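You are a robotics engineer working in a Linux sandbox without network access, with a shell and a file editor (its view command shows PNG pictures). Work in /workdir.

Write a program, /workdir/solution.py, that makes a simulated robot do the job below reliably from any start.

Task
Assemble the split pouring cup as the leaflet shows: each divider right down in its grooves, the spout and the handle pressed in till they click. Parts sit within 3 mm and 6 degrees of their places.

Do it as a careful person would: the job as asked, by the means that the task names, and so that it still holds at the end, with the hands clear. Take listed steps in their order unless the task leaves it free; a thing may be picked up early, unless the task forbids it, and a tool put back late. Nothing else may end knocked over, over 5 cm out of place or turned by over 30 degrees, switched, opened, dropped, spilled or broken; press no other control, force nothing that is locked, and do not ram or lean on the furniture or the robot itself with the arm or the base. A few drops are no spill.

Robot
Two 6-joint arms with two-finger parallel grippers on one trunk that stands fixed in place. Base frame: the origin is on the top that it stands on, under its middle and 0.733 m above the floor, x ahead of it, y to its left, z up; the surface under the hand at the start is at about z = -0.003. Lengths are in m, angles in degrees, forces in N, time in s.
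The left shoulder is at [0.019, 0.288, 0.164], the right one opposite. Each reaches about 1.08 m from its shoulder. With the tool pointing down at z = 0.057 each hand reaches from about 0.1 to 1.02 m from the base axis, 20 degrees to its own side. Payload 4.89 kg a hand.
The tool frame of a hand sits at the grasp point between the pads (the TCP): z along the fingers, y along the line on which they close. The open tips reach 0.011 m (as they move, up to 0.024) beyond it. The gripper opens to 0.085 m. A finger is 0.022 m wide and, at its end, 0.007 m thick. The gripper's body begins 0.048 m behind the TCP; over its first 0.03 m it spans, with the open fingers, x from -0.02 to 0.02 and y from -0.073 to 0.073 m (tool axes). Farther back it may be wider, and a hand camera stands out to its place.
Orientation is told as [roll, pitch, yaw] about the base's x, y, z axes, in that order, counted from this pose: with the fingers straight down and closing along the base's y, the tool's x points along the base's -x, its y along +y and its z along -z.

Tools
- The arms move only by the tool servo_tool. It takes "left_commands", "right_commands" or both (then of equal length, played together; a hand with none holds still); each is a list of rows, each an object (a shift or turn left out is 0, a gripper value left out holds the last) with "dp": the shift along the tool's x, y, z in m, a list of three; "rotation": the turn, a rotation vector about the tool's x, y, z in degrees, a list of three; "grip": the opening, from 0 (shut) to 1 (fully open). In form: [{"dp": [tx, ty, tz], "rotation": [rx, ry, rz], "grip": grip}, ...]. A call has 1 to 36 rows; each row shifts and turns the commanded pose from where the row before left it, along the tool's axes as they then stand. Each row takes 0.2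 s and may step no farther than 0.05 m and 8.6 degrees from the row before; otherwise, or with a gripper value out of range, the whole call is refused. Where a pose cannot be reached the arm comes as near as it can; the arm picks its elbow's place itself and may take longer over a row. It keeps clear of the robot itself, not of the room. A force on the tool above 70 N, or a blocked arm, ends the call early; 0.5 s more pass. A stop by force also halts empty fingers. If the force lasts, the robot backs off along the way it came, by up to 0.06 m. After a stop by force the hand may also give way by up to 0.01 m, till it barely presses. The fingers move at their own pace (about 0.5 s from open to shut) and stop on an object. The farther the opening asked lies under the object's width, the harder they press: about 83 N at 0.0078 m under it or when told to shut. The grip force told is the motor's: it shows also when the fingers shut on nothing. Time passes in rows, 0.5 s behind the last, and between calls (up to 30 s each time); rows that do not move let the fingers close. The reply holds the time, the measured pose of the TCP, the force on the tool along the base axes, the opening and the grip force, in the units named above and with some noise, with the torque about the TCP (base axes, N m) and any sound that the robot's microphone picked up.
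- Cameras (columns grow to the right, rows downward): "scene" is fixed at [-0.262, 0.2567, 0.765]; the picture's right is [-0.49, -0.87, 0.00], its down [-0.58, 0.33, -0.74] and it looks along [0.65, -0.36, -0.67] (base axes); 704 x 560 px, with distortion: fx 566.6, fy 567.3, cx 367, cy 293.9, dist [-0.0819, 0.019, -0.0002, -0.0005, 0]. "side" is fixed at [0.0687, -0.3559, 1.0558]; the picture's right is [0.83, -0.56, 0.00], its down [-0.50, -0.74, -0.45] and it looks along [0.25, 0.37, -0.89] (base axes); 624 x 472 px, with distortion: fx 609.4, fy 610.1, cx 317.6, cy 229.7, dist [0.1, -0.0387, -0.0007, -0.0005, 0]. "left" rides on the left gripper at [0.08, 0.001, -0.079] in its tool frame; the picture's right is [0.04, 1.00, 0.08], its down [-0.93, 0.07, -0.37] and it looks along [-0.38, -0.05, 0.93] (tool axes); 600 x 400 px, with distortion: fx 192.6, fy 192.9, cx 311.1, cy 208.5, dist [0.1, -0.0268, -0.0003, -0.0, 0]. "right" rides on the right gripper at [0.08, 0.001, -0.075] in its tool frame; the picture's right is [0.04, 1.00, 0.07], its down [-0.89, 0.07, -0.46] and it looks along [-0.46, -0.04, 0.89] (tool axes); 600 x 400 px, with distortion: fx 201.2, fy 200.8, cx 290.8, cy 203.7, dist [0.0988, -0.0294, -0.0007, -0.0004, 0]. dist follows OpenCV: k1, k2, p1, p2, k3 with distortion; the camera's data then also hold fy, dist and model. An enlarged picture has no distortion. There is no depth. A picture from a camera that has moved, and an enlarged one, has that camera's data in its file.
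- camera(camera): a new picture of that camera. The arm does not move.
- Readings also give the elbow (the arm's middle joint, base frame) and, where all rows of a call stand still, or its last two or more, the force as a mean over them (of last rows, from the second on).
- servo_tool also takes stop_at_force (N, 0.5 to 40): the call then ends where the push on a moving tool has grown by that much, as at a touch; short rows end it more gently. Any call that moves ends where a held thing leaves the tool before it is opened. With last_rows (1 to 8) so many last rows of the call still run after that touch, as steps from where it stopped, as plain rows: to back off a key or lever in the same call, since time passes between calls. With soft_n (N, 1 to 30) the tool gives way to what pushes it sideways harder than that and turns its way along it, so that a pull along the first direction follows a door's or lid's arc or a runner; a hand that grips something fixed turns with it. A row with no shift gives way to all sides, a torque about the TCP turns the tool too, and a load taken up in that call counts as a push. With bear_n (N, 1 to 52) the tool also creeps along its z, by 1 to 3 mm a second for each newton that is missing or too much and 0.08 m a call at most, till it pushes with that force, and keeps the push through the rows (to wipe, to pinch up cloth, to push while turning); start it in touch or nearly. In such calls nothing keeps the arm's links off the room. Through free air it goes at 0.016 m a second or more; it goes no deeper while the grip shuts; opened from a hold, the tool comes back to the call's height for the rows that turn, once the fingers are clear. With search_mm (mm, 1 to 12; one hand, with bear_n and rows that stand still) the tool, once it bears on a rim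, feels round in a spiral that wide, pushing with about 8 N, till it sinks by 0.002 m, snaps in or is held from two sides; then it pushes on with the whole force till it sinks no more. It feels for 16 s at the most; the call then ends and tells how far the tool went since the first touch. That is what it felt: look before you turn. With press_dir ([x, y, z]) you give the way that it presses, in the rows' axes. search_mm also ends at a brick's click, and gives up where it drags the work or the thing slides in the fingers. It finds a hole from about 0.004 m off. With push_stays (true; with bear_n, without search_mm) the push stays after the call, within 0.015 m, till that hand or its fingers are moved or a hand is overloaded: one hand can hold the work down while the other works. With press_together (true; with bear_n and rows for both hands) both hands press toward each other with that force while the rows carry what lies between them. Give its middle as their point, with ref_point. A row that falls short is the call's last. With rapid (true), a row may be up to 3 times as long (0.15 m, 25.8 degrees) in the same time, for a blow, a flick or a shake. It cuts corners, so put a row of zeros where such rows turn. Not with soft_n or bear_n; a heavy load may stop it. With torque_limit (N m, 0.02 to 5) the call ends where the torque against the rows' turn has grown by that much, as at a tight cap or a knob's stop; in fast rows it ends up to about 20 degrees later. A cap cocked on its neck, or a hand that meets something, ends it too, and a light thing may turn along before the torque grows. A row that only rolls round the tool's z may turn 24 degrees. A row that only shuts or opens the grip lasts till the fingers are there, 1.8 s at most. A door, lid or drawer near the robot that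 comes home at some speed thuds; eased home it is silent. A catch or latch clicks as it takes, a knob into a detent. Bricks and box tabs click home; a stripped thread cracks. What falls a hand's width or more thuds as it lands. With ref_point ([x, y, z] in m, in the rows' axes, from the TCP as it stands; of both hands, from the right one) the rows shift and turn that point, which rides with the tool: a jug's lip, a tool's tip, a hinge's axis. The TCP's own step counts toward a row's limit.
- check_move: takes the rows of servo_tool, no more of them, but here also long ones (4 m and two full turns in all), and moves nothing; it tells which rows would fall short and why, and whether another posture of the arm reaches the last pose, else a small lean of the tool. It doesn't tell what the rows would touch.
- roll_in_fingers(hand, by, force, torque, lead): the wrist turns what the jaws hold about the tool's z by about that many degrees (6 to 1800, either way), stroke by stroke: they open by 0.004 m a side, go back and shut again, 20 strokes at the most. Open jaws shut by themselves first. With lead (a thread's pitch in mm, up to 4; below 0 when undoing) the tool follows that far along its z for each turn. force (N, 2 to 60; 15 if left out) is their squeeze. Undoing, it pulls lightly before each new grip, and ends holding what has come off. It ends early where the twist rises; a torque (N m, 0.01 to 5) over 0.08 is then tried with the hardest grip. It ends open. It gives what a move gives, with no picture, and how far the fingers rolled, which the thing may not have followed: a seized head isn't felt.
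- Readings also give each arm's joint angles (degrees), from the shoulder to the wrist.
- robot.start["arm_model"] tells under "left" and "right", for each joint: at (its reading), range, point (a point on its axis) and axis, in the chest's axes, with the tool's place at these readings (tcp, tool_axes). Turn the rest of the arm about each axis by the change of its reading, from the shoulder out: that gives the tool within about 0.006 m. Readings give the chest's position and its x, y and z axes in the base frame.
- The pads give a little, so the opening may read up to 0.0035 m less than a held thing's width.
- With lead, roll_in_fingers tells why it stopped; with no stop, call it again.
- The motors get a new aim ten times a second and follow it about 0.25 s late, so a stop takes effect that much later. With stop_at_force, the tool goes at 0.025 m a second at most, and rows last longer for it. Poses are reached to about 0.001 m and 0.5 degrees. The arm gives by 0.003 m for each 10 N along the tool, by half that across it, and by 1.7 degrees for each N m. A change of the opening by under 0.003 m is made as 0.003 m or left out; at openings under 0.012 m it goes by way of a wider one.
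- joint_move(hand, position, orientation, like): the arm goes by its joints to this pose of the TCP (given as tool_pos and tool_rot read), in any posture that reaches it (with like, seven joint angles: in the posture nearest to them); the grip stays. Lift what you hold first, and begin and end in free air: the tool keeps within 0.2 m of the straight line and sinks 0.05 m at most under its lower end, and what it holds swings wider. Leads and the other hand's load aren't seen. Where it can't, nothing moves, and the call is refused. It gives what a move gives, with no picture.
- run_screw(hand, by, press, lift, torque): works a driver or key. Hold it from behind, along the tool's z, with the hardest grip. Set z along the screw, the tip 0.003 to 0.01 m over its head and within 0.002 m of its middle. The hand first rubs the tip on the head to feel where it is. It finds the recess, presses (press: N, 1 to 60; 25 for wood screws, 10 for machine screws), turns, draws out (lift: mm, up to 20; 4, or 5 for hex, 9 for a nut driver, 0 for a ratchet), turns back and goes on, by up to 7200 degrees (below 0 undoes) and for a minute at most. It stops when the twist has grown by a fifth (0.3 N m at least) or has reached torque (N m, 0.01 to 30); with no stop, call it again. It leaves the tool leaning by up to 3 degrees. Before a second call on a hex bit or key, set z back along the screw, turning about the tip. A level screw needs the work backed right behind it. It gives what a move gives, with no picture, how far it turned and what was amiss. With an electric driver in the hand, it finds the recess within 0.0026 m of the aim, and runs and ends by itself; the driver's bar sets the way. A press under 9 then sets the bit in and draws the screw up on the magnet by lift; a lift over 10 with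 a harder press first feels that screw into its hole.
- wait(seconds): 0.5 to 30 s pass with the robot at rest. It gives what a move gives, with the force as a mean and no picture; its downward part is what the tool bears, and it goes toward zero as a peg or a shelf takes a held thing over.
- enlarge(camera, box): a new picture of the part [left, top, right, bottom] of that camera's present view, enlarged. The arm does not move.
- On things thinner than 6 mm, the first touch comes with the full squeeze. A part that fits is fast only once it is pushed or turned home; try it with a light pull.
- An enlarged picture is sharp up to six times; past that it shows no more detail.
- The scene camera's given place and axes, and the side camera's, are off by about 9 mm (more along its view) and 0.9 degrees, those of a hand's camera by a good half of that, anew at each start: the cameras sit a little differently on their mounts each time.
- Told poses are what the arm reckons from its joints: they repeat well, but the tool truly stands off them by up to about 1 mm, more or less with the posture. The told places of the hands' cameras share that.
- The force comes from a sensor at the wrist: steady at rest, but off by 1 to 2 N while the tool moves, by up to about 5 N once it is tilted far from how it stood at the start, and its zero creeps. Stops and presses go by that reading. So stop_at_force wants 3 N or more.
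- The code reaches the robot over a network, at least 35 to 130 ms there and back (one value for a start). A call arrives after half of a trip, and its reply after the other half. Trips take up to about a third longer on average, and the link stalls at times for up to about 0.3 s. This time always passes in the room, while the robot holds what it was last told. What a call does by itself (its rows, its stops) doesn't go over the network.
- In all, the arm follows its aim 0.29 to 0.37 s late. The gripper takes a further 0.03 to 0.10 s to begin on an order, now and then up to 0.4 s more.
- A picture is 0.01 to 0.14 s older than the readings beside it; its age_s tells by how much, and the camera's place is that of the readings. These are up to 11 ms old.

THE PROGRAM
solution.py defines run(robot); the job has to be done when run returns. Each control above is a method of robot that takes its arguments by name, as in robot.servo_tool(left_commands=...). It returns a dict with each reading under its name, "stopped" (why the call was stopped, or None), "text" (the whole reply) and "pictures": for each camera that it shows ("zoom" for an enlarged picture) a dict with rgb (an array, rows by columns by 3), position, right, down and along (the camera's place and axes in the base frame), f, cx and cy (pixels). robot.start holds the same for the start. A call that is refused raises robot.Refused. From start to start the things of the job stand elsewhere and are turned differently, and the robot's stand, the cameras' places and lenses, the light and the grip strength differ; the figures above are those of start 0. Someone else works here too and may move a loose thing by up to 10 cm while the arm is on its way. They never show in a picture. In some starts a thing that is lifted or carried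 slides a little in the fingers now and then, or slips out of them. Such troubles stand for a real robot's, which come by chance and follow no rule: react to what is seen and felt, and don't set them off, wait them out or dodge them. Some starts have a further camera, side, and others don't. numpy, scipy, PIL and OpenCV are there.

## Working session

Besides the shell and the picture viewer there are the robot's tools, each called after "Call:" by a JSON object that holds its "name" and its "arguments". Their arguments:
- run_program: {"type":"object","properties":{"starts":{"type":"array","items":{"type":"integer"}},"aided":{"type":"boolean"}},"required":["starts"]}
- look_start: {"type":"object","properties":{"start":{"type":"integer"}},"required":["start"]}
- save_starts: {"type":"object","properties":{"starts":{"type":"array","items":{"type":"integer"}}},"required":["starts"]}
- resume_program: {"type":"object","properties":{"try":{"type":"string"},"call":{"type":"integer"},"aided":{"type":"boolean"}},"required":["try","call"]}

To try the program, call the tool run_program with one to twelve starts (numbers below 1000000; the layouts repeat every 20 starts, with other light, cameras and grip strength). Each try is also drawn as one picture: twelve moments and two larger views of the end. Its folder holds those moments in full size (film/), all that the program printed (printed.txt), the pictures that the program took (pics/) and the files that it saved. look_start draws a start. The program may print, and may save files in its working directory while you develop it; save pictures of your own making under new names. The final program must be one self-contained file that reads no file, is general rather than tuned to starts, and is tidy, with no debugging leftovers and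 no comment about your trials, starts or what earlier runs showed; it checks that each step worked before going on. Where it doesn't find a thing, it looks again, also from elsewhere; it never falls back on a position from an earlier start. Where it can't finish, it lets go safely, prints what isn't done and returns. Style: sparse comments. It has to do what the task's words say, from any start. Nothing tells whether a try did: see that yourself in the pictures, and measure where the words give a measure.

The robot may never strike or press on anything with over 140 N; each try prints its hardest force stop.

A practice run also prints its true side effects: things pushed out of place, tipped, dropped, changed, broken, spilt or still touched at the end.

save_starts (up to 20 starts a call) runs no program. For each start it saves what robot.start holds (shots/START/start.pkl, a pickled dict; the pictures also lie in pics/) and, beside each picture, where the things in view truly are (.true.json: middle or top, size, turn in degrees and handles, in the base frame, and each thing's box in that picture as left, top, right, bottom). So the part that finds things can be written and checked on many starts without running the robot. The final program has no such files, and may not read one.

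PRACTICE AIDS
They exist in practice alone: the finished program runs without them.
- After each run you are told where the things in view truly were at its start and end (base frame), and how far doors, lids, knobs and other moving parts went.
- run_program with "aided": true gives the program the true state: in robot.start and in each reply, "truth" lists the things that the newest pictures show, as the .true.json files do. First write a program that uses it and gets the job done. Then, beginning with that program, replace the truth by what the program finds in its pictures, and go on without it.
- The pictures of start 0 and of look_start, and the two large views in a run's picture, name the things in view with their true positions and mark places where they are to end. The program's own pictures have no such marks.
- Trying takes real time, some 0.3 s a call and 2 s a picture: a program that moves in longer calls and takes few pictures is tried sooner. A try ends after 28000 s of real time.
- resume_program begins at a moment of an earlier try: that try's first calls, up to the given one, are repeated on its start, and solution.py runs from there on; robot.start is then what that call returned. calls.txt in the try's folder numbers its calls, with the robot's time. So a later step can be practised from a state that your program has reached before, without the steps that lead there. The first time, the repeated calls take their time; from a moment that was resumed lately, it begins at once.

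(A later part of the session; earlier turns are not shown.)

Call:
{"name": "run_program", "arguments": {"starts": [6,15,9,14,17,4]}}

```text
start 6: the program ran to its end; ended at 740 s after 490 calls; force stops 0; side effects: none; picture: runs/038_start6/film.png
truly, at the start (base frame, m): wide divider middle [0.393, -0.271, 0.059], turned -80.0 degrees; medium divider middle [0.321, 0.128, 0.059], turned -80.0 degrees; medium divider middle [0.405, -0.339, 0.059], turned -80.0 degrees; narrow divider middle [0.381, -0.203, 0.059], turned -80.0 degrees; narrow divider middle [0.308, 0.196, 0.059], turned -80.0 degrees; cup spout middle [0.28, -0.259, 0.047], turned -120.0 degrees; cup handle middle [0.191, 0.152, 0.051], turned -155.0 degrees; split cup leaflet middle [0.593, -0.007, 0.125], turned -80.0 degrees; split pouring cup middle [0.35, -0.037, 0.048], turned -170.0 degrees
truly, at the end (base frame, m): wide divider middle [0.35, -0.038, 0.059], turned 10.0 degrees; medium divider middle [0.334, -0.04, 0.059], turned -170.0 degrees; medium divider middle [0.366, -0.034, 0.059], turned 10.0 degrees; narrow divider middle [0.318, -0.042, 0.059], turned 10.0 degrees; narrow divider middle [0.383, -0.032, 0.059], turned -170.0 degrees; cup spout middle [0.363, -0.109, 0.083], turned -170.0 degrees; cup handle middle [0.337, 0.04, 0.062], turned -170.0 degrees
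spout: test drop at 0.64
The cup is assembled.

start 15: the program ran to its end; ended at 662 s after 461 calls; force stops 0; side effects: none; picture: runs/038_start15/film.png
truly, at the start (base frame, m): wide divider middle [0.25, -0.151, 0.056], turned -104.0 degrees; medium divider middle [0.343, 0.235, 0.056], turned -104.0 degrees; medium divider middle [0.235, -0.216, 0.056], turned -104.0 degrees; narrow divider middle [0.266, -0.085, 0.056], turned -104.0 degrees; narrow divider middle [0.359, 0.301, 0.056], turned -104.0 degrees; cup spout middle [0.154, -0.095, 0.044], turned -144.0 degrees; cup handle middle [0.237, 0.308, 0.048], turned -179.0 degrees; split cup leaflet middle [0.53, 0.022, 0.123], turned -104.0 degrees; split pouring cup middle [0.305, 0.076, 0.045], turned 166.0 degrees
truly, at the end (base frame, m): wide divider middle [0.305, 0.076, 0.056], turned 166.0 degrees; medium divider middle [0.289, 0.079, 0.056], turned 166.0 degrees; medium divider middle [0.321, 0.072, 0.056], turned 166.0 degrees; narrow divider middle [0.274, 0.083, 0.056], turned 166.0 degrees; narrow divider middle [0.336, 0.068, 0.056], turned 166.0 degrees; cup spout middle [0.288, 0.006, 0.079], turned 166.0 degrees; cup handle middle [0.323, 0.15, 0.058], turned 167.0 degrees
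handle: stopped in row 7 (left hand): the held thing left the tool; the commanded pose is now the measured one
The cup is assembled.

start 9: the program ran to its end; ended at 763 s after 510 calls; force stops 0; side effects: none; picture: runs/038_start9/film.png
truly, at the start (base frame, m): wide divider middle [0.436, -0.218, 0.058], turned -79.0 degrees; medium divider middle [0.365, 0.164, 0.058], turned -79.0 degrees; medium divider middle [0.449, -0.284, 0.058], turned -79.0 degrees; narrow divider middle [0.424, -0.153, 0.058], turned -79.0 degrees; narrow divider middle [0.352, 0.229, 0.058], turned -79.0 degrees; cup spout middle [0.328, -0.207, 0.046], turned -119.0 degrees; cup handle middle [0.24, 0.187, 0.05], turned -154.0 degrees; split cup leaflet middle [0.629, 0.028, 0.127], turned -80.0 degrees; split pouring cup middle [0.394, 0.007, 0.047], turned -169.0 degrees; split cup work board middle [0.366, 0.001, 0.033], turned -79.0 degrees
truly, at the end (base frame, m): wide divider middle [0.395, 0.006, 0.058], turned 11.0 degrees; medium divider middle [0.379, 0.004, 0.058], turned -169.0 degrees; medium divider middle [0.41, 0.01, 0.058], turned 11.0 degrees; narrow divider middle [0.364, 0.001, 0.058], turned 11.0 degrees; narrow divider middle [0.425, 0.012, 0.058], turned -169.0 degrees; cup spout middle [0.408, -0.062, 0.081], turned -169.0 degrees; cup handle middle [0.38, 0.08, 0.06], turned -169.0 degrees
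spout: test drop at 0.79
The cup is assembled.

start 14: the program ran to its end; ended at 1310 s after 879 calls; force stops 0; side effects: none; picture: runs/038_start14/film.png
truly, at the start (base frame, m): wide divider middle [0.394, -0.229, 0.056], turned -85.0 degrees; medium divider middle [0.358, 0.151, 0.056], turned -85.0 degrees; medium divider middle [0.401, -0.293, 0.056], turned -85.0 degrees; narrow divider middle [0.388, -0.164, 0.056], turned -85.0 degrees; narrow divider middle [0.352, 0.216, 0.056], turned -85.0 degrees; cup spout middle [0.282, -0.2, 0.045], turned 55.0 degrees; cup handle middle [0.238, 0.185, 0.048], turned -160.0 degrees; split cup leaflet middle [0.604, 0.017, 0.126], turned -85.0 degrees; split pouring cup middle [0.373, -0.005, 0.046], turned -175.0 degrees; split cup work board middle [0.345, -0.008, 0.032], turned -85.0 degrees
truly, at the end (base frame, m): wide divider middle [0.374, -0.006, 0.056], turned 8.0 degrees; medium divider middle [0.358, -0.008, 0.056], turned -172.0 degrees; medium divider middle [0.389, -0.003, 0.056], turned 7.0 degrees; narrow divider middle [0.343, -0.01, 0.056], turned -172.0 degrees; narrow divider middle [0.404, -0.002, 0.056], turned 7.0 degrees; cup spout middle [0.383, -0.074, 0.078], turned -172.0 degrees; cup handle middle [0.364, 0.067, 0.058], turned -172.0 degrees
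medium divider: test drop at 0.62
narrow divider: stopped in row 5 (right hand): the held thing left the tool; the commanded pose is now the measured one
narrow divider: test drop at 0.75
narrow divider: test drop at 0.66
spout: test drop at 0.46
handle: stopped in row 3 (left hand): the held thing left the tool; the commanded pose is now the measured one
The cup is assembled.

start 17: the program ran to its end; ended at 1224 s after 771 calls; force stops 0; side effects: none; picture: runs/038_start17/film.png
truly, at the start (base frame, m): wide divider middle [0.355, -0.181, 0.064], turned -99.0 degrees; medium divider middle [0.416, 0.22, 0.064], turned -99.0 degrees; medium divider middle [0.345, -0.249, 0.064], turned -99.0 degrees; narrow divider middle [0.366, -0.113, 0.064], turned -99.0 degrees; narrow divider middle [0.426, 0.288, 0.064], turned -99.0 degrees; cup spout middle [0.253, -0.133, 0.051], turned -139.0 degrees; cup handle middle [0.301, 0.285, 0.055], turned -174.0 degrees; split cup leaflet middle [0.63, 0.004, 0.129], turned -99.0 degrees; split pouring cup middle [0.391, 0.055, 0.052], turned 171.0 degrees; split cup work board middle [0.362, 0.059, 0.037], turned -99.0 degrees
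truly, at the end (base frame, m): wide divider middle [0.391, 0.055, 0.064], turned -7.0 degrees; medium divider middle [0.374, 0.057, 0.064], turned -7.0 degrees; medium divider middle [0.407, 0.053, 0.064], turned -7.0 degrees; narrow divider middle [0.359, 0.06, 0.064], turned -7.0 degrees; narrow divider middle [0.423, 0.05, 0.064], turned -8.0 degrees; cup spout middle [0.382, -0.018, 0.087], turned 173.0 degrees; cup handle middle [0.401, 0.133, 0.066], turned 173.0 degrees
medium divider: test drop at 0.25
narrow divider: test drop at 0.67
handle: test drop at 0.62
The cup is assembled.

start 4: the program ran to its end; ended at 1152 s after 761 calls; force stops 0; side effects: none; picture: runs/038_start4/film.png
truly, at the start (base frame, m): wide divider middle [0.352, -0.307, 0.059], turned -98.0 degrees; medium divider middle [0.408, 0.071, 0.059], turned -98.0 degrees; medium divider middle [0.342, -0.371, 0.059], turned -98.0 degrees; narrow divider middle [0.361, -0.242, 0.059], turned -98.0 degrees; narrow divider middle [0.417, 0.135, 0.059], turned -98.0 degrees; cup spout middle [0.255, -0.262, 0.047], turned -138.0 degrees; cup handle middle [0.3, 0.132, 0.051], turned -173.0 degrees; split cup leaflet middle [0.618, -0.108, 0.129], turned -98.0 degrees; split pouring cup middle [0.385, -0.085, 0.048], turned 172.0 degrees; split cup work board middle [0.357, -0.081, 0.034], turned -98.0 degrees
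truly, at the end (base frame, m): wide divider middle [0.386, -0.084, 0.059], turned -11.0 degrees; medium divider middle [0.37, -0.082, 0.059], turned -11.0 degrees; medium divider middle [0.401, -0.087, 0.059], turned -11.0 degrees; narrow divider middle [0.415, -0.091, 0.059], turned -11.0 degrees; narrow divider middle [0.355, -0.08, 0.059], turned 170.0 degrees; cup spout middle [0.373, -0.153, 0.081], turned 169.0 degrees; cup handle middle [0.399, -0.013, 0.061], turned 170.0 degrees
medium divider: test drop at 0.56
narrow divider: test drop at 0.86
narrow divider: test drop at 0.82
spout: test drop at 0.60
handle: test drop at 0.68
The cup is assembled.
```

```bash
cd /workdir && grep -h -c -E "leant|hardest press|blocked" runs/038*/log.txt | tr '\n' ' '; echo; python3 mkfinal.py && cp solution.py final_039.py && md5sum solution.py && grep -n -E "[^.]\blog\(|open\(|imwrite|pickle|truth|dev_|test drop" solution.py; grep -n "#" solution.py | grep -v -- "-----" | cut -c1-150; ls runs | grep -E "start(158|159|16[0-9])$"
```

```text
0 0 0 0 0 0 
1803 lines; long: []
bbcce30d03768a4176ae0d96ecf7b01c  solution.py
105:# A shape is a list of convex pieces at nominal size; the kit's scale is measured on the cup.
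106:# The cup's frame lies in the middle of its rim, with y toward the handle's socket.
212:# A place to pinch a part: the fingers close along across, come along way, and reach past the point by a depth.
624:        if not kind.colour:  # a sharp outline tells a dark part from its shadow
712:GENTLY = 25  # mm a row
773:        easy = 185 < span < UPPER_ARM + FOREARM - 25 and norm(bend) > 0.2  # a straight wrist locks
939:# The board's frame lies on the board under the cup, with x toward the leaflet.
1086:            if 4 < norm(shift) < 15:  # the blocks hold the cup, so the board went with it
1221:        grid[..., 2] = np.maximum(grid[..., 2], height(bench.board) + 9)  # stains lie flat, things rise
1662:            self.measure_held(hand, turning=False)  # this low, the hand shades the sockets
1671:        if short <= 1 and abs(inv(hand.holding.held)[1, 3]) < 6:  # other grips meet the rim or push askew
```

Call:
{"name": "run_program", "arguments": {"starts": [158,159,160,161,162,163,164,166,167,168,169,175]}}

```text
start 158: the program ran to its end; ended at 569 s after 416 calls; force stops 0; side effects: none; picture: runs/039_start158/film.png
truly, at the start (base frame, m): wide divider middle [0.275, -0.186, 0.058], turned -104.0 degrees; medium divider middle [0.37, 0.195, 0.058], turned -104.0 degrees; medium divider middle [0.259, -0.251, 0.058], turned -104.0 degrees; narrow divider middle [0.291, -0.121, 0.058], turned -104.0 degrees; narrow divider middle [0.386, 0.26, 0.058], turned -104.0 degrees; cup spout middle [0.175, -0.12, 0.046], turned 36.0 degrees; cup handle middle [0.265, 0.268, 0.05], turned -179.0 degrees; split cup leaflet middle [0.555, -0.018, 0.126], turned -104.0 degrees; split pouring cup middle [0.331, 0.038, 0.047],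 turned 166.0 degrees
truly, at the end (base frame, m): wide divider middle [0.332, 0.037, 0.058], turned 165.0 degrees; medium divider middle [0.347, 0.033, 0.058], turned 165.0 degrees; medium divider middle [0.316, 0.041, 0.058], turned 165.0 degrees; narrow divider middle [0.301, 0.045, 0.058], turned 165.0 degrees; narrow divider middle [0.361, 0.029, 0.058], turned 165.0 degrees; cup spout middle [0.313, -0.031, 0.08], turned 165.0 degrees; cup handle middle [0.35, 0.111, 0.06], turned 166.0 degrees
The cup is assembled.

start 159: the program ran to its end; ended at 845 s after 579 calls; force stops 0; side effects: none; picture: runs/039_start159/film.png
truly, at the start (base frame, m): wide divider middle [0.281, -0.176, 0.063], turned -104.0 degrees; medium divider middle [0.376, 0.212, 0.063], turned -104.0 degrees; medium divider middle [0.264, -0.242, 0.063], turned -104.0 degrees; narrow divider middle [0.297, -0.11, 0.063], turned -104.0 degrees; narrow divider middle [0.393, 0.278, 0.063], turned -104.0 degrees; cup spout middle [0.184, -0.119, 0.05], turned -144.0 degrees; cup handle middle [0.27, 0.286, 0.054], turned -179.0 degrees; split cup leaflet middle [0.571, -0.02, 0.129], turned -104.0 degrees; split pouring cup middle [0.337, 0.052, 0.051], turned 166.0 degrees; split cup work board middle [0.308, 0.059, 0.037], turned -104.0 degrees
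truly, at the end (base frame, m): wide divider middle [0.337, 0.052, 0.063], turned 167.0 degrees; medium divider middle [0.322, 0.056, 0.063], turned 167.0 degrees; medium divider middle [0.353, 0.048, 0.063], turned 167.0 degrees; narrow divider middle [0.306, 0.059, 0.063], turned 167.0 degrees; narrow divider middle [0.369, 0.044, 0.063], turned -13.0 degrees; cup spout middle [0.321, -0.018, 0.086], turned 168.0 degrees; cup handle middle [0.355, 0.127, 0.065], turned 167.0 degrees
narrow divider: stopped in row 7 (left hand): the held thing left the tool; the commanded pose is now the measured one
narrow divider: stopped in row 12 (left hand): the held thing left the tool; the commanded pose is now the measured one
narrow divider: stopped in row 7 (right hand): the held thing left the tool; the commanded pose is now the measured one
The cup is assembled.

start 160: the program ran to its end; ended at 597 s after 442 calls; force stops 0; side effects: none; picture: runs/039_start160/film.png
truly, at the start (base frame, m): wide divider middle [0.382, -0.267, 0.06], turned -75.0 degrees; medium divider middle [0.285, 0.105, 0.06], turned -75.0 degrees; medium divider middle [0.398, -0.331, 0.06], turned -75.0 degrees; narrow divider middle [0.365, -0.204, 0.06], turned -75.0 degrees; narrow divider middle [0.268, 0.169, 0.06], turned -75.0 degrees; cup spout middle [0.274, -0.264, 0.048], turned -115.0 degrees; cup handle middle [0.16, 0.119, 0.052], turned -150.0 degrees; split cup leaflet middle [0.549, 0.01, 0.129], turned -75.0 degrees; split pouring cup middle [0.325, -0.048, 0.049], turned -165.0 degrees
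truly, at the end (base frame, m): wide divider middle [0.325, -0.048, 0.06], turned 15.0 degrees; medium divider middle [0.34, -0.044, 0.06], turned 15.0 degrees; medium divider middle [0.31, -0.052, 0.06], turned 15.0 degrees; narrow divider middle [0.295, -0.055, 0.06], turned 15.0 degrees; narrow divider middle [0.355, -0.04, 0.06], turned 15.0 degrees; cup spout middle [0.343, -0.116, 0.082], turned -167.0 degrees; cup handle middle [0.306, 0.023, 0.062], turned -165.0 degrees
medium divider: stopped in row 7 (right hand): the held thing left the tool; the commanded pose is now the measured one
The cup is assembled.

start 161: the program ran to its end; ended at 572 s after 401 calls; force stops 0; side effects: none; picture: runs/039_start161/film.png
truly, at the start (base frame, m): wide divider middle [0.405, -0.253, 0.059], turned -84.0 degrees; medium divider middle [0.36, 0.148, 0.059], turned -84.0 degrees; medium divider middle [0.412, -0.322, 0.059], turned -84.0 degrees; narrow divider middle [0.397, -0.185, 0.059], turned -84.0 degrees; narrow divider middle [0.352, 0.217, 0.059], turned -84.0 degrees; cup spout middle [0.293, -0.234, 0.047], turned -124.0 degrees; cup handle middle [0.233, 0.181, 0.051], turned -159.0 degrees; split cup leaflet middle [0.623, -0.004, 0.125], turned -84.0 degrees; split pouring cup middle [0.378, -0.017, 0.048], turned -174.0 degrees
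truly, at the end (base frame, m): wide divider middle [0.379, -0.017, 0.059], turned 5.0 degrees; medium divider middle [0.362, -0.02, 0.059], turned -175.0 degrees; medium divider middle [0.395, -0.016, 0.059], turned 5.0 degrees; narrow divider middle [0.346, -0.021, 0.059], turned 5.0 degrees; narrow divider middle [0.411, -0.015, 0.059], turned -175.0 degrees; cup spout middle [0.385, -0.091, 0.082], turned -175.0 degrees; cup handle middle [0.371, 0.06, 0.061], turned -174.0 degrees
The cup is assembled.

start 162: the program ran to its end; ended at 574 s after 422 calls; force stops 0; side effects: none; picture: runs/039_start162/film.png
truly, at the start (base frame, m): wide divider middle [0.333, -0.195, 0.059], turned -94.0 degrees; medium divider middle [0.361, 0.211, 0.059], turned -94.0 degrees; medium divider middle [0.328, -0.264, 0.059], turned -94.0 degrees; narrow divider middle [0.338, -0.126, 0.059], turned -94.0 degrees; narrow divider middle [0.366, 0.281, 0.059], turned -94.0 degrees; cup spout middle [0.226, -0.155, 0.047], turned -134.0 degrees; cup handle middle [0.241, 0.267, 0.051], turned -169.0 degrees; split cup leaflet middle [0.592, 0.013, 0.125], turned -94.0 degrees; split pouring cup middle [0.35, 0.044, 0.048], turned 176.0 degrees
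truly, at the end (base frame, m): wide divider middle [0.35, 0.043, 0.059], turned -4.0 degrees; medium divider middle [0.334, 0.044, 0.059], turned 176.0 degrees; medium divider middle [0.367, 0.043, 0.059], turned -4.0 degrees; narrow divider middle [0.317, 0.045, 0.059], turned -4.0 degrees; narrow divider middle [0.383, 0.042, 0.059], turned 176.0 degrees; cup spout middle [0.346, -0.03, 0.083], turned 176.0 degrees; cup handle middle [0.355, 0.122, 0.061], turned 176.0 degrees
The cup is assembled.

start 163: the program ran to its end; ended at 578 s after 427 calls; force stops 0; side effects: none; picture: runs/039_start163/film.png
truly, at the start (base frame, m): wide divider middle [0.367, -0.258, 0.06], turned -94.0 degrees; medium divider middle [0.394, 0.12, 0.06], turned -94.0 degrees; medium divider middle [0.362, -0.323, 0.06], turned -94.0 degrees; narrow divider middle [0.371, -0.193, 0.06], turned -94.0 degrees; narrow divider middle [0.399, 0.185, 0.06], turned -94.0 degrees; cup spout middle [0.261, -0.212, 0.049], turned 46.0 degrees; cup handle middle [0.282, 0.173, 0.053], turned -169.0 degrees; split cup leaflet middle [0.614, -0.052, 0.131], turned -94.0 degrees; split pouring cup middle [0.383, -0.035, 0.05], turned 176.0 degrees; split cup work board middle [0.355, -0.033, 0.036], turned -94.0 degrees
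truly, at the end (base frame, m): wide divider middle [0.383, -0.036, 0.06], turned -3.0 degrees; medium divider middle [0.367, -0.035, 0.06], turned 177.0 degrees; medium divider middle [0.398, -0.036, 0.06], turned -3.0 degrees; narrow divider middle [0.352, -0.034, 0.06], turned -3.0 degrees; narrow divider middle [0.413, -0.038, 0.06], turned 177.0 degrees; cup spout middle [0.379, -0.104, 0.082], turned 177.0 degrees; cup handle middle [0.387, 0.037, 0.062], turned 177.0 degrees
The cup is assembled.

start 164: the program ran to its end; ended at 605 s after 438 calls; force stops 0; side effects: none; picture: runs/039_start164/film.png
truly, at the start (base frame, m): wide divider middle [0.352, -0.306, 0.059], turned -98.0 degrees; medium divider middle [0.408, 0.073, 0.059], turned -98.0 degrees; medium divider middle [0.342, -0.371, 0.059], turned -98.0 degrees; narrow divider middle [0.361, -0.242, 0.059], turned -98.0 degrees; narrow divider middle [0.417, 0.135, 0.059], turned -98.0 degrees; cup spout middle [0.255, -0.261, 0.047], turned -138.0 degrees; cup handle middle [0.3, 0.132, 0.051], turned -173.0 degrees; split cup leaflet middle [0.618, -0.108, 0.129], turned -98.0 degrees; split pouring cup middle [0.385, -0.085, 0.048], turned 172.0 degrees; split cup work board middle [0.357, -0.081, 0.034], turned -98.0 degrees
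truly, at the end (base frame, m): wide divider middle [0.385, -0.085, 0.059], turned -11.0 degrees; medium divider middle [0.401, -0.088, 0.059], turned 169.0 degrees; medium divider middle [0.37, -0.082, 0.059], turned -11.0 degrees; narrow divider middle [0.355, -0.079, 0.059], turned -11.0 degrees; narrow divider middle [0.415, -0.091, 0.059], turned 169.0 degrees; cup spout middle [0.372, -0.153, 0.081], turned 168.0 degrees; cup handle middle [0.399, -0.013, 0.061], turned 170.0 degrees
medium divider: stopped in row 7 (right hand): the held thing left the tool; the commanded pose is now the measured one
The cup is assembled.

start 166: the program ran to its end; ended at 751 s after 512 calls; force stops 0; side effects: none; picture: runs/039_start166/film.png
truly, at the start (base frame, m): wide divider middle [0.393, -0.271, 0.059], turned -80.0 degrees; medium divider middle [0.321, 0.128, 0.059], turned -80.0 degrees; medium divider middle [0.405, -0.339, 0.059], turned -80.0 degrees; narrow divider middle [0.38, -0.203, 0.059], turned -80.0 degrees; narrow divider middle [0.309, 0.196, 0.059], turned -80.0 degrees; cup spout middle [0.28, -0.259, 0.047], turned -120.0 degrees; cup handle middle [0.191, 0.152, 0.051], turned -155.0 degrees; split cup leaflet middle [0.593, -0.007, 0.125], turned -80.0 degrees; split pouring cup middle [0.35, -0.037, 0.048], turned -170.0 degrees; split cup work board middle [0.321, -0.042, 0.033], turned -80.0 degrees
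truly, at the end (base frame, m): wide divider middle [0.35, -0.037, 0.059], turned 5.0 degrees; medium divider middle [0.367, -0.035, 0.059], turned 5.0 degrees; medium divider middle [0.334, -0.039, 0.059], turned 5.0 degrees; narrow divider middle [0.318, -0.039, 0.059], turned 5.0 degrees; narrow divider middle [0.382, -0.034, 0.059], turned -175.0 degrees; cup spout middle [0.356, -0.11, 0.083], turned -175.0 degrees; cup handle middle [0.344, 0.041, 0.062], turned -175.0 degrees
medium divider: stopped in row 7 (left hand): the held thing left the tool; the commanded pose is now the measured one
The cup is assembled.

start 167: the program ran to its end; ended at 622 s after 448 calls; force stops 0; side effects: none; picture: runs/039_start167/film.png
truly, at the start (base frame, m): wide divider middle [0.397, -0.222, 0.057], turned -76.0 degrees; medium divider middle [0.307, 0.147, 0.057], turned -76.0 degrees; medium divider middle [0.413, -0.285, 0.057], turned -76.0 degrees; narrow divider middle [0.382, -0.159, 0.057], turned -76.0 degrees; narrow divider middle [0.291, 0.209, 0.057], turned -76.0 degrees; cup spout middle [0.291, -0.217, 0.045], turned -116.0 degrees; cup handle middle [0.184, 0.162, 0.049], turned -151.0 degrees; split cup leaflet middle [0.57, 0.056, 0.127], turned -77.0 degrees; split pouring cup middle [0.344, -0.005, 0.046], turned -166.0 degrees
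truly, at the end (base frame, m): wide divider middle [0.345, -0.004, 0.057], turned 9.0 degrees; medium divider middle [0.361, -0.002, 0.057], turned -171.0 degrees; medium divider middle [0.33, -0.006, 0.057], turned 9.0 degrees; narrow divider middle [0.315, -0.009, 0.057], turned 9.0 degrees; narrow divider middle [0.375, 0.0, 0.057], turned -171.0 degrees; cup spout middle [0.356, -0.072, 0.079], turned -172.0 degrees; cup handle middle [0.334, 0.068, 0.059], turned -170.0 degrees
medium divider: stopped in row 6 (left hand): the held thing left the tool; the commanded pose is now the measured one
The cup is assembled.

start 168: the program ran to its end; ended at 552 s after 419 calls; force stops 0; side effects: none; picture: runs/039_start168/film.png
truly, at the start (base frame, m): wide divider middle [0.385, -0.219, 0.057], turned -92.0 degrees; medium divider middle [0.398, 0.168, 0.057], turned -92.0 degrees; medium divider middle [0.382, -0.285, 0.057], turned -92.0 degrees; narrow divider middle [0.387, -0.153, 0.057], turned -92.0 degrees; narrow divider middle [0.4, 0.234, 0.057], turned -92.0 degrees; cup spout middle [0.28, -0.17, 0.045], turned 45.0 degrees; cup handle middle [0.281, 0.217, 0.049], turned -167.0 degrees; split cup leaflet middle [0.623, 0.001, 0.125], turned -92.0 degrees; split pouring cup middle [0.392, 0.009, 0.046], turned 178.0 degrees; split cup work board middle [0.364, 0.01, 0.032], turned -92.0 degrees
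truly, at the end (base frame, m): wide divider middle [0.393, 0.007, 0.057], turned -7.0 degrees; medium divider middle [0.408, 0.005, 0.057], turned 173.0 degrees; medium divider middle [0.377, 0.009, 0.057], turned -7.0 degrees; narrow divider middle [0.361, 0.011, 0.057], turned -7.0 degrees; narrow divider middle [0.423, 0.004, 0.057], turned 173.0 degrees; cup spout middle [0.384, -0.062, 0.079], turned 173.0 degrees; cup handle middle [0.401, 0.082, 0.059], turned 175.0 degrees
The cup is assembled.

start 169: the program ran to its end; ended at 605 s after 419 calls; force stops 0; side effects: none; picture: runs/039_start169/film.png
truly, at the start (base frame, m): wide divider middle [0.436, -0.218, 0.058], turned -79.0 degrees; medium divider middle [0.365, 0.164, 0.058], turned -79.0 degrees; medium divider middle [0.448, -0.283, 0.058], turned -79.0 degrees; narrow divider middle [0.424, -0.153, 0.058], turned -79.0 degrees; narrow divider middle [0.352, 0.229, 0.058], turned -79.0 degrees; cup spout middle [0.328, -0.207, 0.046], turned -119.0 degrees; cup handle middle [0.24, 0.187, 0.05], turned -154.0 degrees; split cup leaflet middle [0.629, 0.028, 0.127], turned -80.0 degrees; split pouring cup middle [0.394, 0.007, 0.047], turned -169.0 degrees; split cup work board middle [0.366, 0.001, 0.033], turned -79.0 degrees
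truly, at the end (base frame, m): wide divider middle [0.394, 0.007, 0.058], turned 7.0 degrees; medium divider middle [0.41, 0.008, 0.058], turned -173.0 degrees; medium divider middle [0.379, 0.005, 0.058], turned 7.0 degrees; narrow divider middle [0.363, 0.003, 0.058], turned 7.0 degrees; narrow divider middle [0.425, 0.011, 0.058], turned -173.0 degrees; cup spout middle [0.403, -0.063, 0.081], turned -173.0 degrees; cup handle middle [0.385, 0.081, 0.06], turned -173.0 degrees
The cup is assembled.

start 175: the program ran to its end; ended at 653 s after 460 calls; force stops 1, the hardest at 73 N; side effects: none; picture: runs/039_start175/film.png
truly, at the start (base frame, m): wide divider middle [0.25, -0.151, 0.056], turned -104.0 degrees; medium divider middle [0.343, 0.235, 0.056], turned -104.0 degrees; medium divider middle [0.235, -0.216, 0.056], turned -104.0 degrees; narrow divider middle [0.266, -0.085, 0.056], turned -104.0 degrees; narrow divider middle [0.359, 0.301, 0.056], turned -104.0 degrees; cup spout middle [0.154, -0.095, 0.044], turned -144.0 degrees; cup handle middle [0.237, 0.308, 0.048], turned -179.0 degrees; split cup leaflet middle [0.53, 0.022, 0.123], turned -104.0 degrees; split pouring cup middle [0.305, 0.076, 0.045], turned 166.0 degrees; split cup work board middle [0.277, 0.083, 0.03], turned -104.0 degrees
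truly, at the end (base frame, m): wide divider middle [0.305, 0.075, 0.056], turned 166.0 degrees; medium divider middle [0.289, 0.079, 0.056], turned 166.0 degrees; medium divider middle [0.321, 0.072, 0.056], turned 166.0 degrees; narrow divider middle [0.274, 0.083, 0.056], turned 166.0 degrees; narrow divider middle [0.336, 0.068, 0.056], turned 166.0 degrees; cup spout middle [0.288, 0.006, 0.079], turned 166.0 degrees; cup handle middle [0.323, 0.15, 0.058], turned 166.0 degrees
handle: the grip missed
The cup is assembled.
```

```bash
cd /workdir && md5sum solution.py final_039.py && wc -l solution.py && ls runs | tail -15 && sed -n 1,200p runs/039_start175/printed.txt
```

```text
bbcce30d03768a4176ae0d96ecf7b01c  solution.py
bbcce30d03768a4176ae0d96ecf7b01c  final_039.py
1803 solution.py
038_start4
038_start6
038_start9
039_start158
039_start159
039_start160
039_start161
039_start162
039_start163
039_start164
039_start166
039_start167
039_start168
039_start169
039_start175
handle: the grip missed
The cup is assembled.
```

View /workdir/runs/039_start175/film.png

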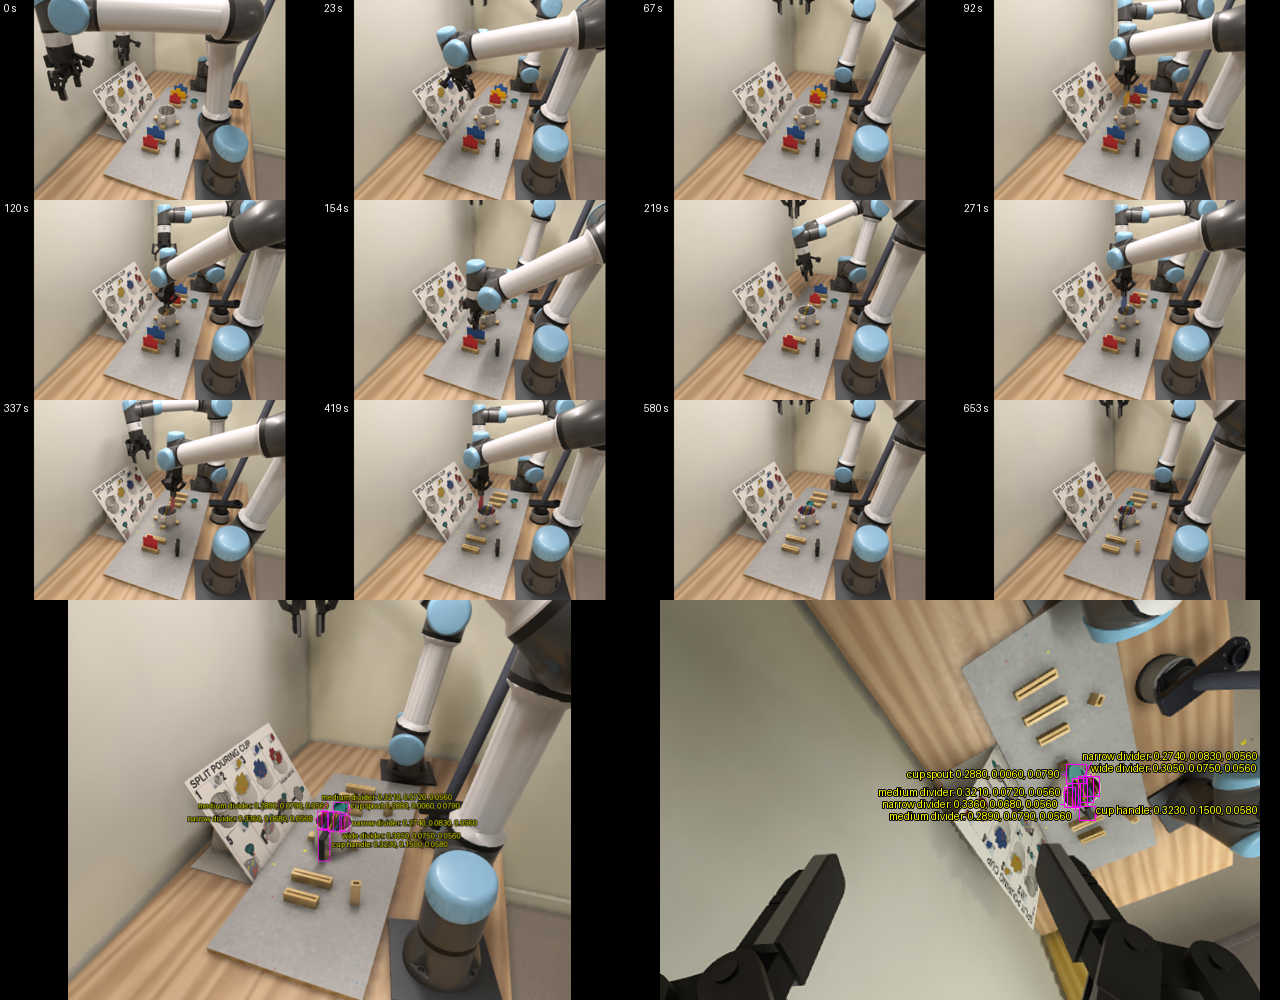

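```bash
cd /workdir && ls runs/039_start175 && wc -l runs/039_start175/calls.txt && tail -60 runs/039_start175/calls.txt | cut -c1-260; ls runs/039_start175/pics | tail -40
```

```text
calls.txt
film
film.png
pics
printed.txt
solution.py
460 runs/039_start175/calls.txt
401 570.7 s servo_tool
402 570.9 s check_move
403 572.8 s servo_tool
404 572.9 s enlarge
405 574.9 s servo_tool
406 575.0 s enlarge
407 579.6 s servo_tool
408 579.8 s check_move
409 579.9 s check_move
410 583.3 s servo_tool
411 583.4 s enlarge
412 584.6 s servo_tool
413 588.9 s servo_tool
414 590.7 s servo_tool
415 592.7 s servo_tool
416 594.4 s servo_tool
417 597.0 s servo_tool
418 597.1 s check_move
419 600.2 s servo_tool
420 600.4 s enlarge
421 600.5 s check_move
422 602.7 s servo_tool
423 602.8 s enlarge
424 604.1 s servo_tool
425 606.2 s servo_tool
426 607.9 s servo_tool
427 608.1 s check_move
428 609.6 s servo_tool
429 609.7 s enlarge
430 609.9 s check_move
431 612.0 s servo_tool
432 612.1 s enlarge
433 613.5 s servo_tool
434 615.0 s servo_tool
435 616.1 s servo_tool
436 617.3 s servo_tool
437 620.7 s servo_tool
438 621.8 s servo_tool
439 622.9 s servo_tool
440 624.1 s servo_tool
441 625.2 s servo_tool
442 626.3 s servo_tool
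443 627.5 s servo_tool
444 628.8 s servo_tool
445 630.5 s servo_tool
446 632.7 s servo_tool
447 634.0 s servo_tool
448 634.1 s check_move
449 635.5 s servo_tool
450 635.6 s enlarge
451 635.8 s check_move
452 637.9 s servo_tool
453 638.0 s enlarge
454 639.4 s servo_tool
455 641.3 s servo_tool
456 643.4 s servo_tool
457 644.8 s servo_tool
458 646.7 s servo_tool
459 649.2 s servo_tool
460 652.6 s servo_tool
412_zoom.json
412_zoom.png
415_zoom.json
415_zoom.png
420_zoom.json
420_zoom.png
422_zoom.json
422_zoom.png
425_zoom.json
425_zoom.png
438_zoom.json
438_zoom.png
439_zoom.json
439_zoom.png
441_zoom.json
441_zoom.png
442_zoom.json
442_zoom.png
444_zoom.json
444_zoom.png
445_zoom.json
445_zoom.png
449_zoom.json
449_zoom.png
451_zoom.json
451_zoom.png
457_zoom.json
457_zoom.png
466_zoom.json
466_zoom.png
469_zoom.json
469_zoom.png
475_zoom.json
475_zoom.png
479_zoom.json
479_zoom.png
497_zoom.json
497_zoom.png
500_zoom.json
500_zoom.png
```

```bash
cd /workdir && grep -n "the grip missed" solution.py; grep -n "^def \|^class \|^    def " solution.py
```

```text
1408:            raise Trouble("the grip missed")
22:class Trouble(Exception):
26:class CupMoved(Trouble):
30:class Lost(Exception):
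40:def cheapest(options):
46:def pose(at=(0, 0, 0), turn=(0, 0, 0)):
53:def place(frame, points):
57:def from_axes(at, y, z):
63:def height(frame):
67:def no_lower_than(level, points):
71:def tilt(frame):
75:def turn_of(frame):
79:def unit(vectors):
83:def heading(vector):
87:def toward(yaw):
92:def angle_between(a, b):
96:def wrap(angle):
100:def tool_pose(at, yaw, pitch=0):
113:def lattice(*axes):
117:def box(xs, ys, zs):
121:def loft(*levels):
126:def rounded_box(xs, ys, zs, cut=1.65):
131:def placed(frame, shape):
135:def filled(shape, spacing):
145:def cup_edges():
166:def cup_solid():
176:def tip_reach(opening):
181:def gripper_shape(opening):
192:def gripper_points(*openings):
197:def clashes(points, width, opening, margin):
216:class Grip:
219:    def __init__(self, pinch, scale, depth, lean, roll):
227:def grips_at(pinches, scale):
232:def lowest_point(tool, opening):
236:def tips_over(spot, yaw, pitch, opening):
240:class Kind:
243:    def __init__(self, name, scale, shape, colour, pinches, spare_pinches, depth, crown):
255:    def nudge(self, x):
259:def tab_pinches(depths, leans, cost=0):
263:def divider(name, scale, width, colour):
281:def peg(half):
285:def spout(scale):
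298:def handle(scale):
310:def leaflet_steps(scale):
323:def camera_pose(picture):
330:def sample(image, pixels):
334:class View:
337:    def __init__(self, picture, hand):
349:    def balanced(self):
354:    def hsv(self):
358:    def pose(self):
361:    def project(self, points):
365:    def colours(self, pixels):
368:    def pixel_size(self, points):
371:    def hiding(self, pieces, margin=5):
378:def peaks(scores, steps):
387:class Edges:
390:    def __init__(self, view, points, pixels, normals, found):
394:    def gaps(self, frame, scale=1.0):
398:    def share(self, frame, scale=1.0, within=0.6):
403:def soften(gaps, width):
408:def draw(image, pixel_sets):
415:def cover(view, pieces, margin):
422:def find_ring(view, middle, reach, step):
441:def cup_normals(view, frame, scale):
449:def match_cup(view, frame, scale, reach):
460:def find_cup_turn(views, frames, scales, turns):
464:    def contrast(turn):
477:def fit_cup(views, frame, scale, reaches, axes):
491:def cup_share(views, cup, scale):
496:def track_cup(views, upright, scale, turning):
513:def calibrate(hands, views, rings):
521:    def unpack(x):
526:    def residuals(x):
542:def ramp(values, zero, one):
546:def purity(view, colour):
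553:def likeness(view, kind, strict=False):
566:def tune_colour(views, kind):
573:def things_in(view):
578:def votes(views, ballots, points):
584:def without_room(like, on_board):
591:def spot_parts(views, kind, board, grid):
606:def spot_obstacles(views, board, part, grid):
616:def match_roughly(views, kind, guesses, floor):
629:    def cost(x, frame):
637:    def improve(frame, step, tries):
648:def match_part(view, kind, frame, reach, floor):
671:def fit_part(views, kind, frame, floor):
683:def locate_part(views, kind, guesses, floor=-np.inf):
688:def lookalikes(kind, frame):
695:def standing_guesses(kind, middle):
700:def lying_guesses(kind, middle):
715:class Hand:
716:    def __init__(self, rig, name, side):
725:    def reading(self, what):
729:    def told(self):
735:    def pose(self):
739:    def opening(self):
743:    def force(self):
747:    def shortfall(self):
753:    def load(self):
758:    def pieces(self):
761:    def posture(self, tool):
776:    def yaw_and_lean(self, frame):
783:    def leg(self, start, goal, step, bow):
796:    def route(self, goals, step):
810:    def obstructed(self, route):
815:    def move(self, *goals, **options):
818:    def settle(self, goal):
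829:    def wipe(self, goals, force):
838:    def grip(self, opening):
842:    def let_go(self, by):
850:    def looking_from(self, point, yaw, pitch=0):
855:    def look(self, points=None, margin=0):
874:def rows_along(route):
879:class Rig:
880:    def __init__(self, robot):
884:    def other(self, hand):
887:    def servo(self, **arguments):
893:    def routes(goals, step):
898:    def can_move(self, goals):
907:    def follow(self, goals, step, opening, touch):
928:    def move(self, goals, step=45, opening=None, touch=None, leeway=0):
946:class Bench:
949:    def __init__(self, rig):
954:    def uncross(self, *hands):
960:    def rest(self, *hands):
970:    def reachable(self, hand, *tools):
974:    def on_board(self, points):
977:    def inside_edge(self, points):
982:    def bears(self, tool, opening):
986:    def board_top(self):
990:    def above_ground(self, points):
993:    def meets_backdrop(self, points):
999:    def aloft(self, tool, load=np.zeros((0, 3))):
1004:    def cramped(self, hand, tool, wrist):
1010:    def effort(self, hand, *tools):
1023:    def spot_cup(self):
1036:    def survey_cup(self):
1057:    def take_bearings(self, views, rings):
1071:    def regain_cup(self, views, rings):
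1076:    def refit_cup(self, views, pieces, turning, guess=None, least=0.5):
1090:    def cup_pieces(self):
1093:    def seated_pieces(self, only=None):
1097:    def watch(self, watcher, points):
1113:    def scan(self):
1121:    def sightings(self, kind):
1136:    def viewpoints(self, middle, top):
1150:    def examine(self, kind, middle, top, expected=()):
1175:    def find(self, kind, expected=None):
1200:class Terrain:
1205:    def __init__(self, bench, kind, found):
1217:    def field(self):
1231:    def crowding(self, points):
1236:    def hindrance(self, tool, *openings):
1246:    def open_grips(self, frame, limit=CLEAR):
1254:    def way_out(self, tool):
1272:    def shifting(self, shift):
1275:    def shifts_to_edge(self):
1288:    def tab_grip(self):
1291:    def nips(self):
1296:    def shifts_to_free_tab(self):
1300:    def crowding_by_shift(self, body):
1309:    def free_paths(self, goals):
1334:def taking_posts(tool):
1339:class Job:
1340:    def __init__(self, robot):
1345:    def approach(self, tool):
1349:    def staleness(self, tool):
1352:    def seating(self, hand, kind, held):
1361:    def meetings(self, giver, kind, held, width):
1380:    def sequel(self, hand, kind, grip):
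1390:    def choose_grasp(self, terrain, frame, limit=CLEAR):
1405:    def squeeze(self, hand, grip, by=8):
1410:    def close_on(self, hand, grip, tool):
1416:    def leader(self, options):
1426:    def land(self, hand, tool, opening, highest):
1437:    def slide(self, terrain, goals, to_grip=True):
1460:    def shove(self, terrain):
1494:    def ferry(self, terrain):
1519:    def rearrangements(self, terrain, attempt):
1536:    def find_grasp(self, kind):
1551:    def pick_up(self, kind):
1569:    def lift(self, hand):
1574:    def carry(self, hand, goal):
1578:    def present(self, giver):
1601:    def hand_over(self, giver):
1621:    def measure_held(self, hand, turning):
1636:    def rise_over(self, hand, home):
1639:    def push_home(self, hand, kind, home):
1650:    def put_in(self, hand):
1678:    def press_from_above(self, hand, kind, seat, rise):
1686:    def rise_in_seat(self, hand, kind, seat):
1702:    def right_cup(self):
1718:    def set_down(self, hand):
1730:    def clear_hands(self):
1742:    def recover(self, trouble):
1750:    def install(self, kind, seat):
1783:    def withdraw(self):
1791:def run(robot):
```

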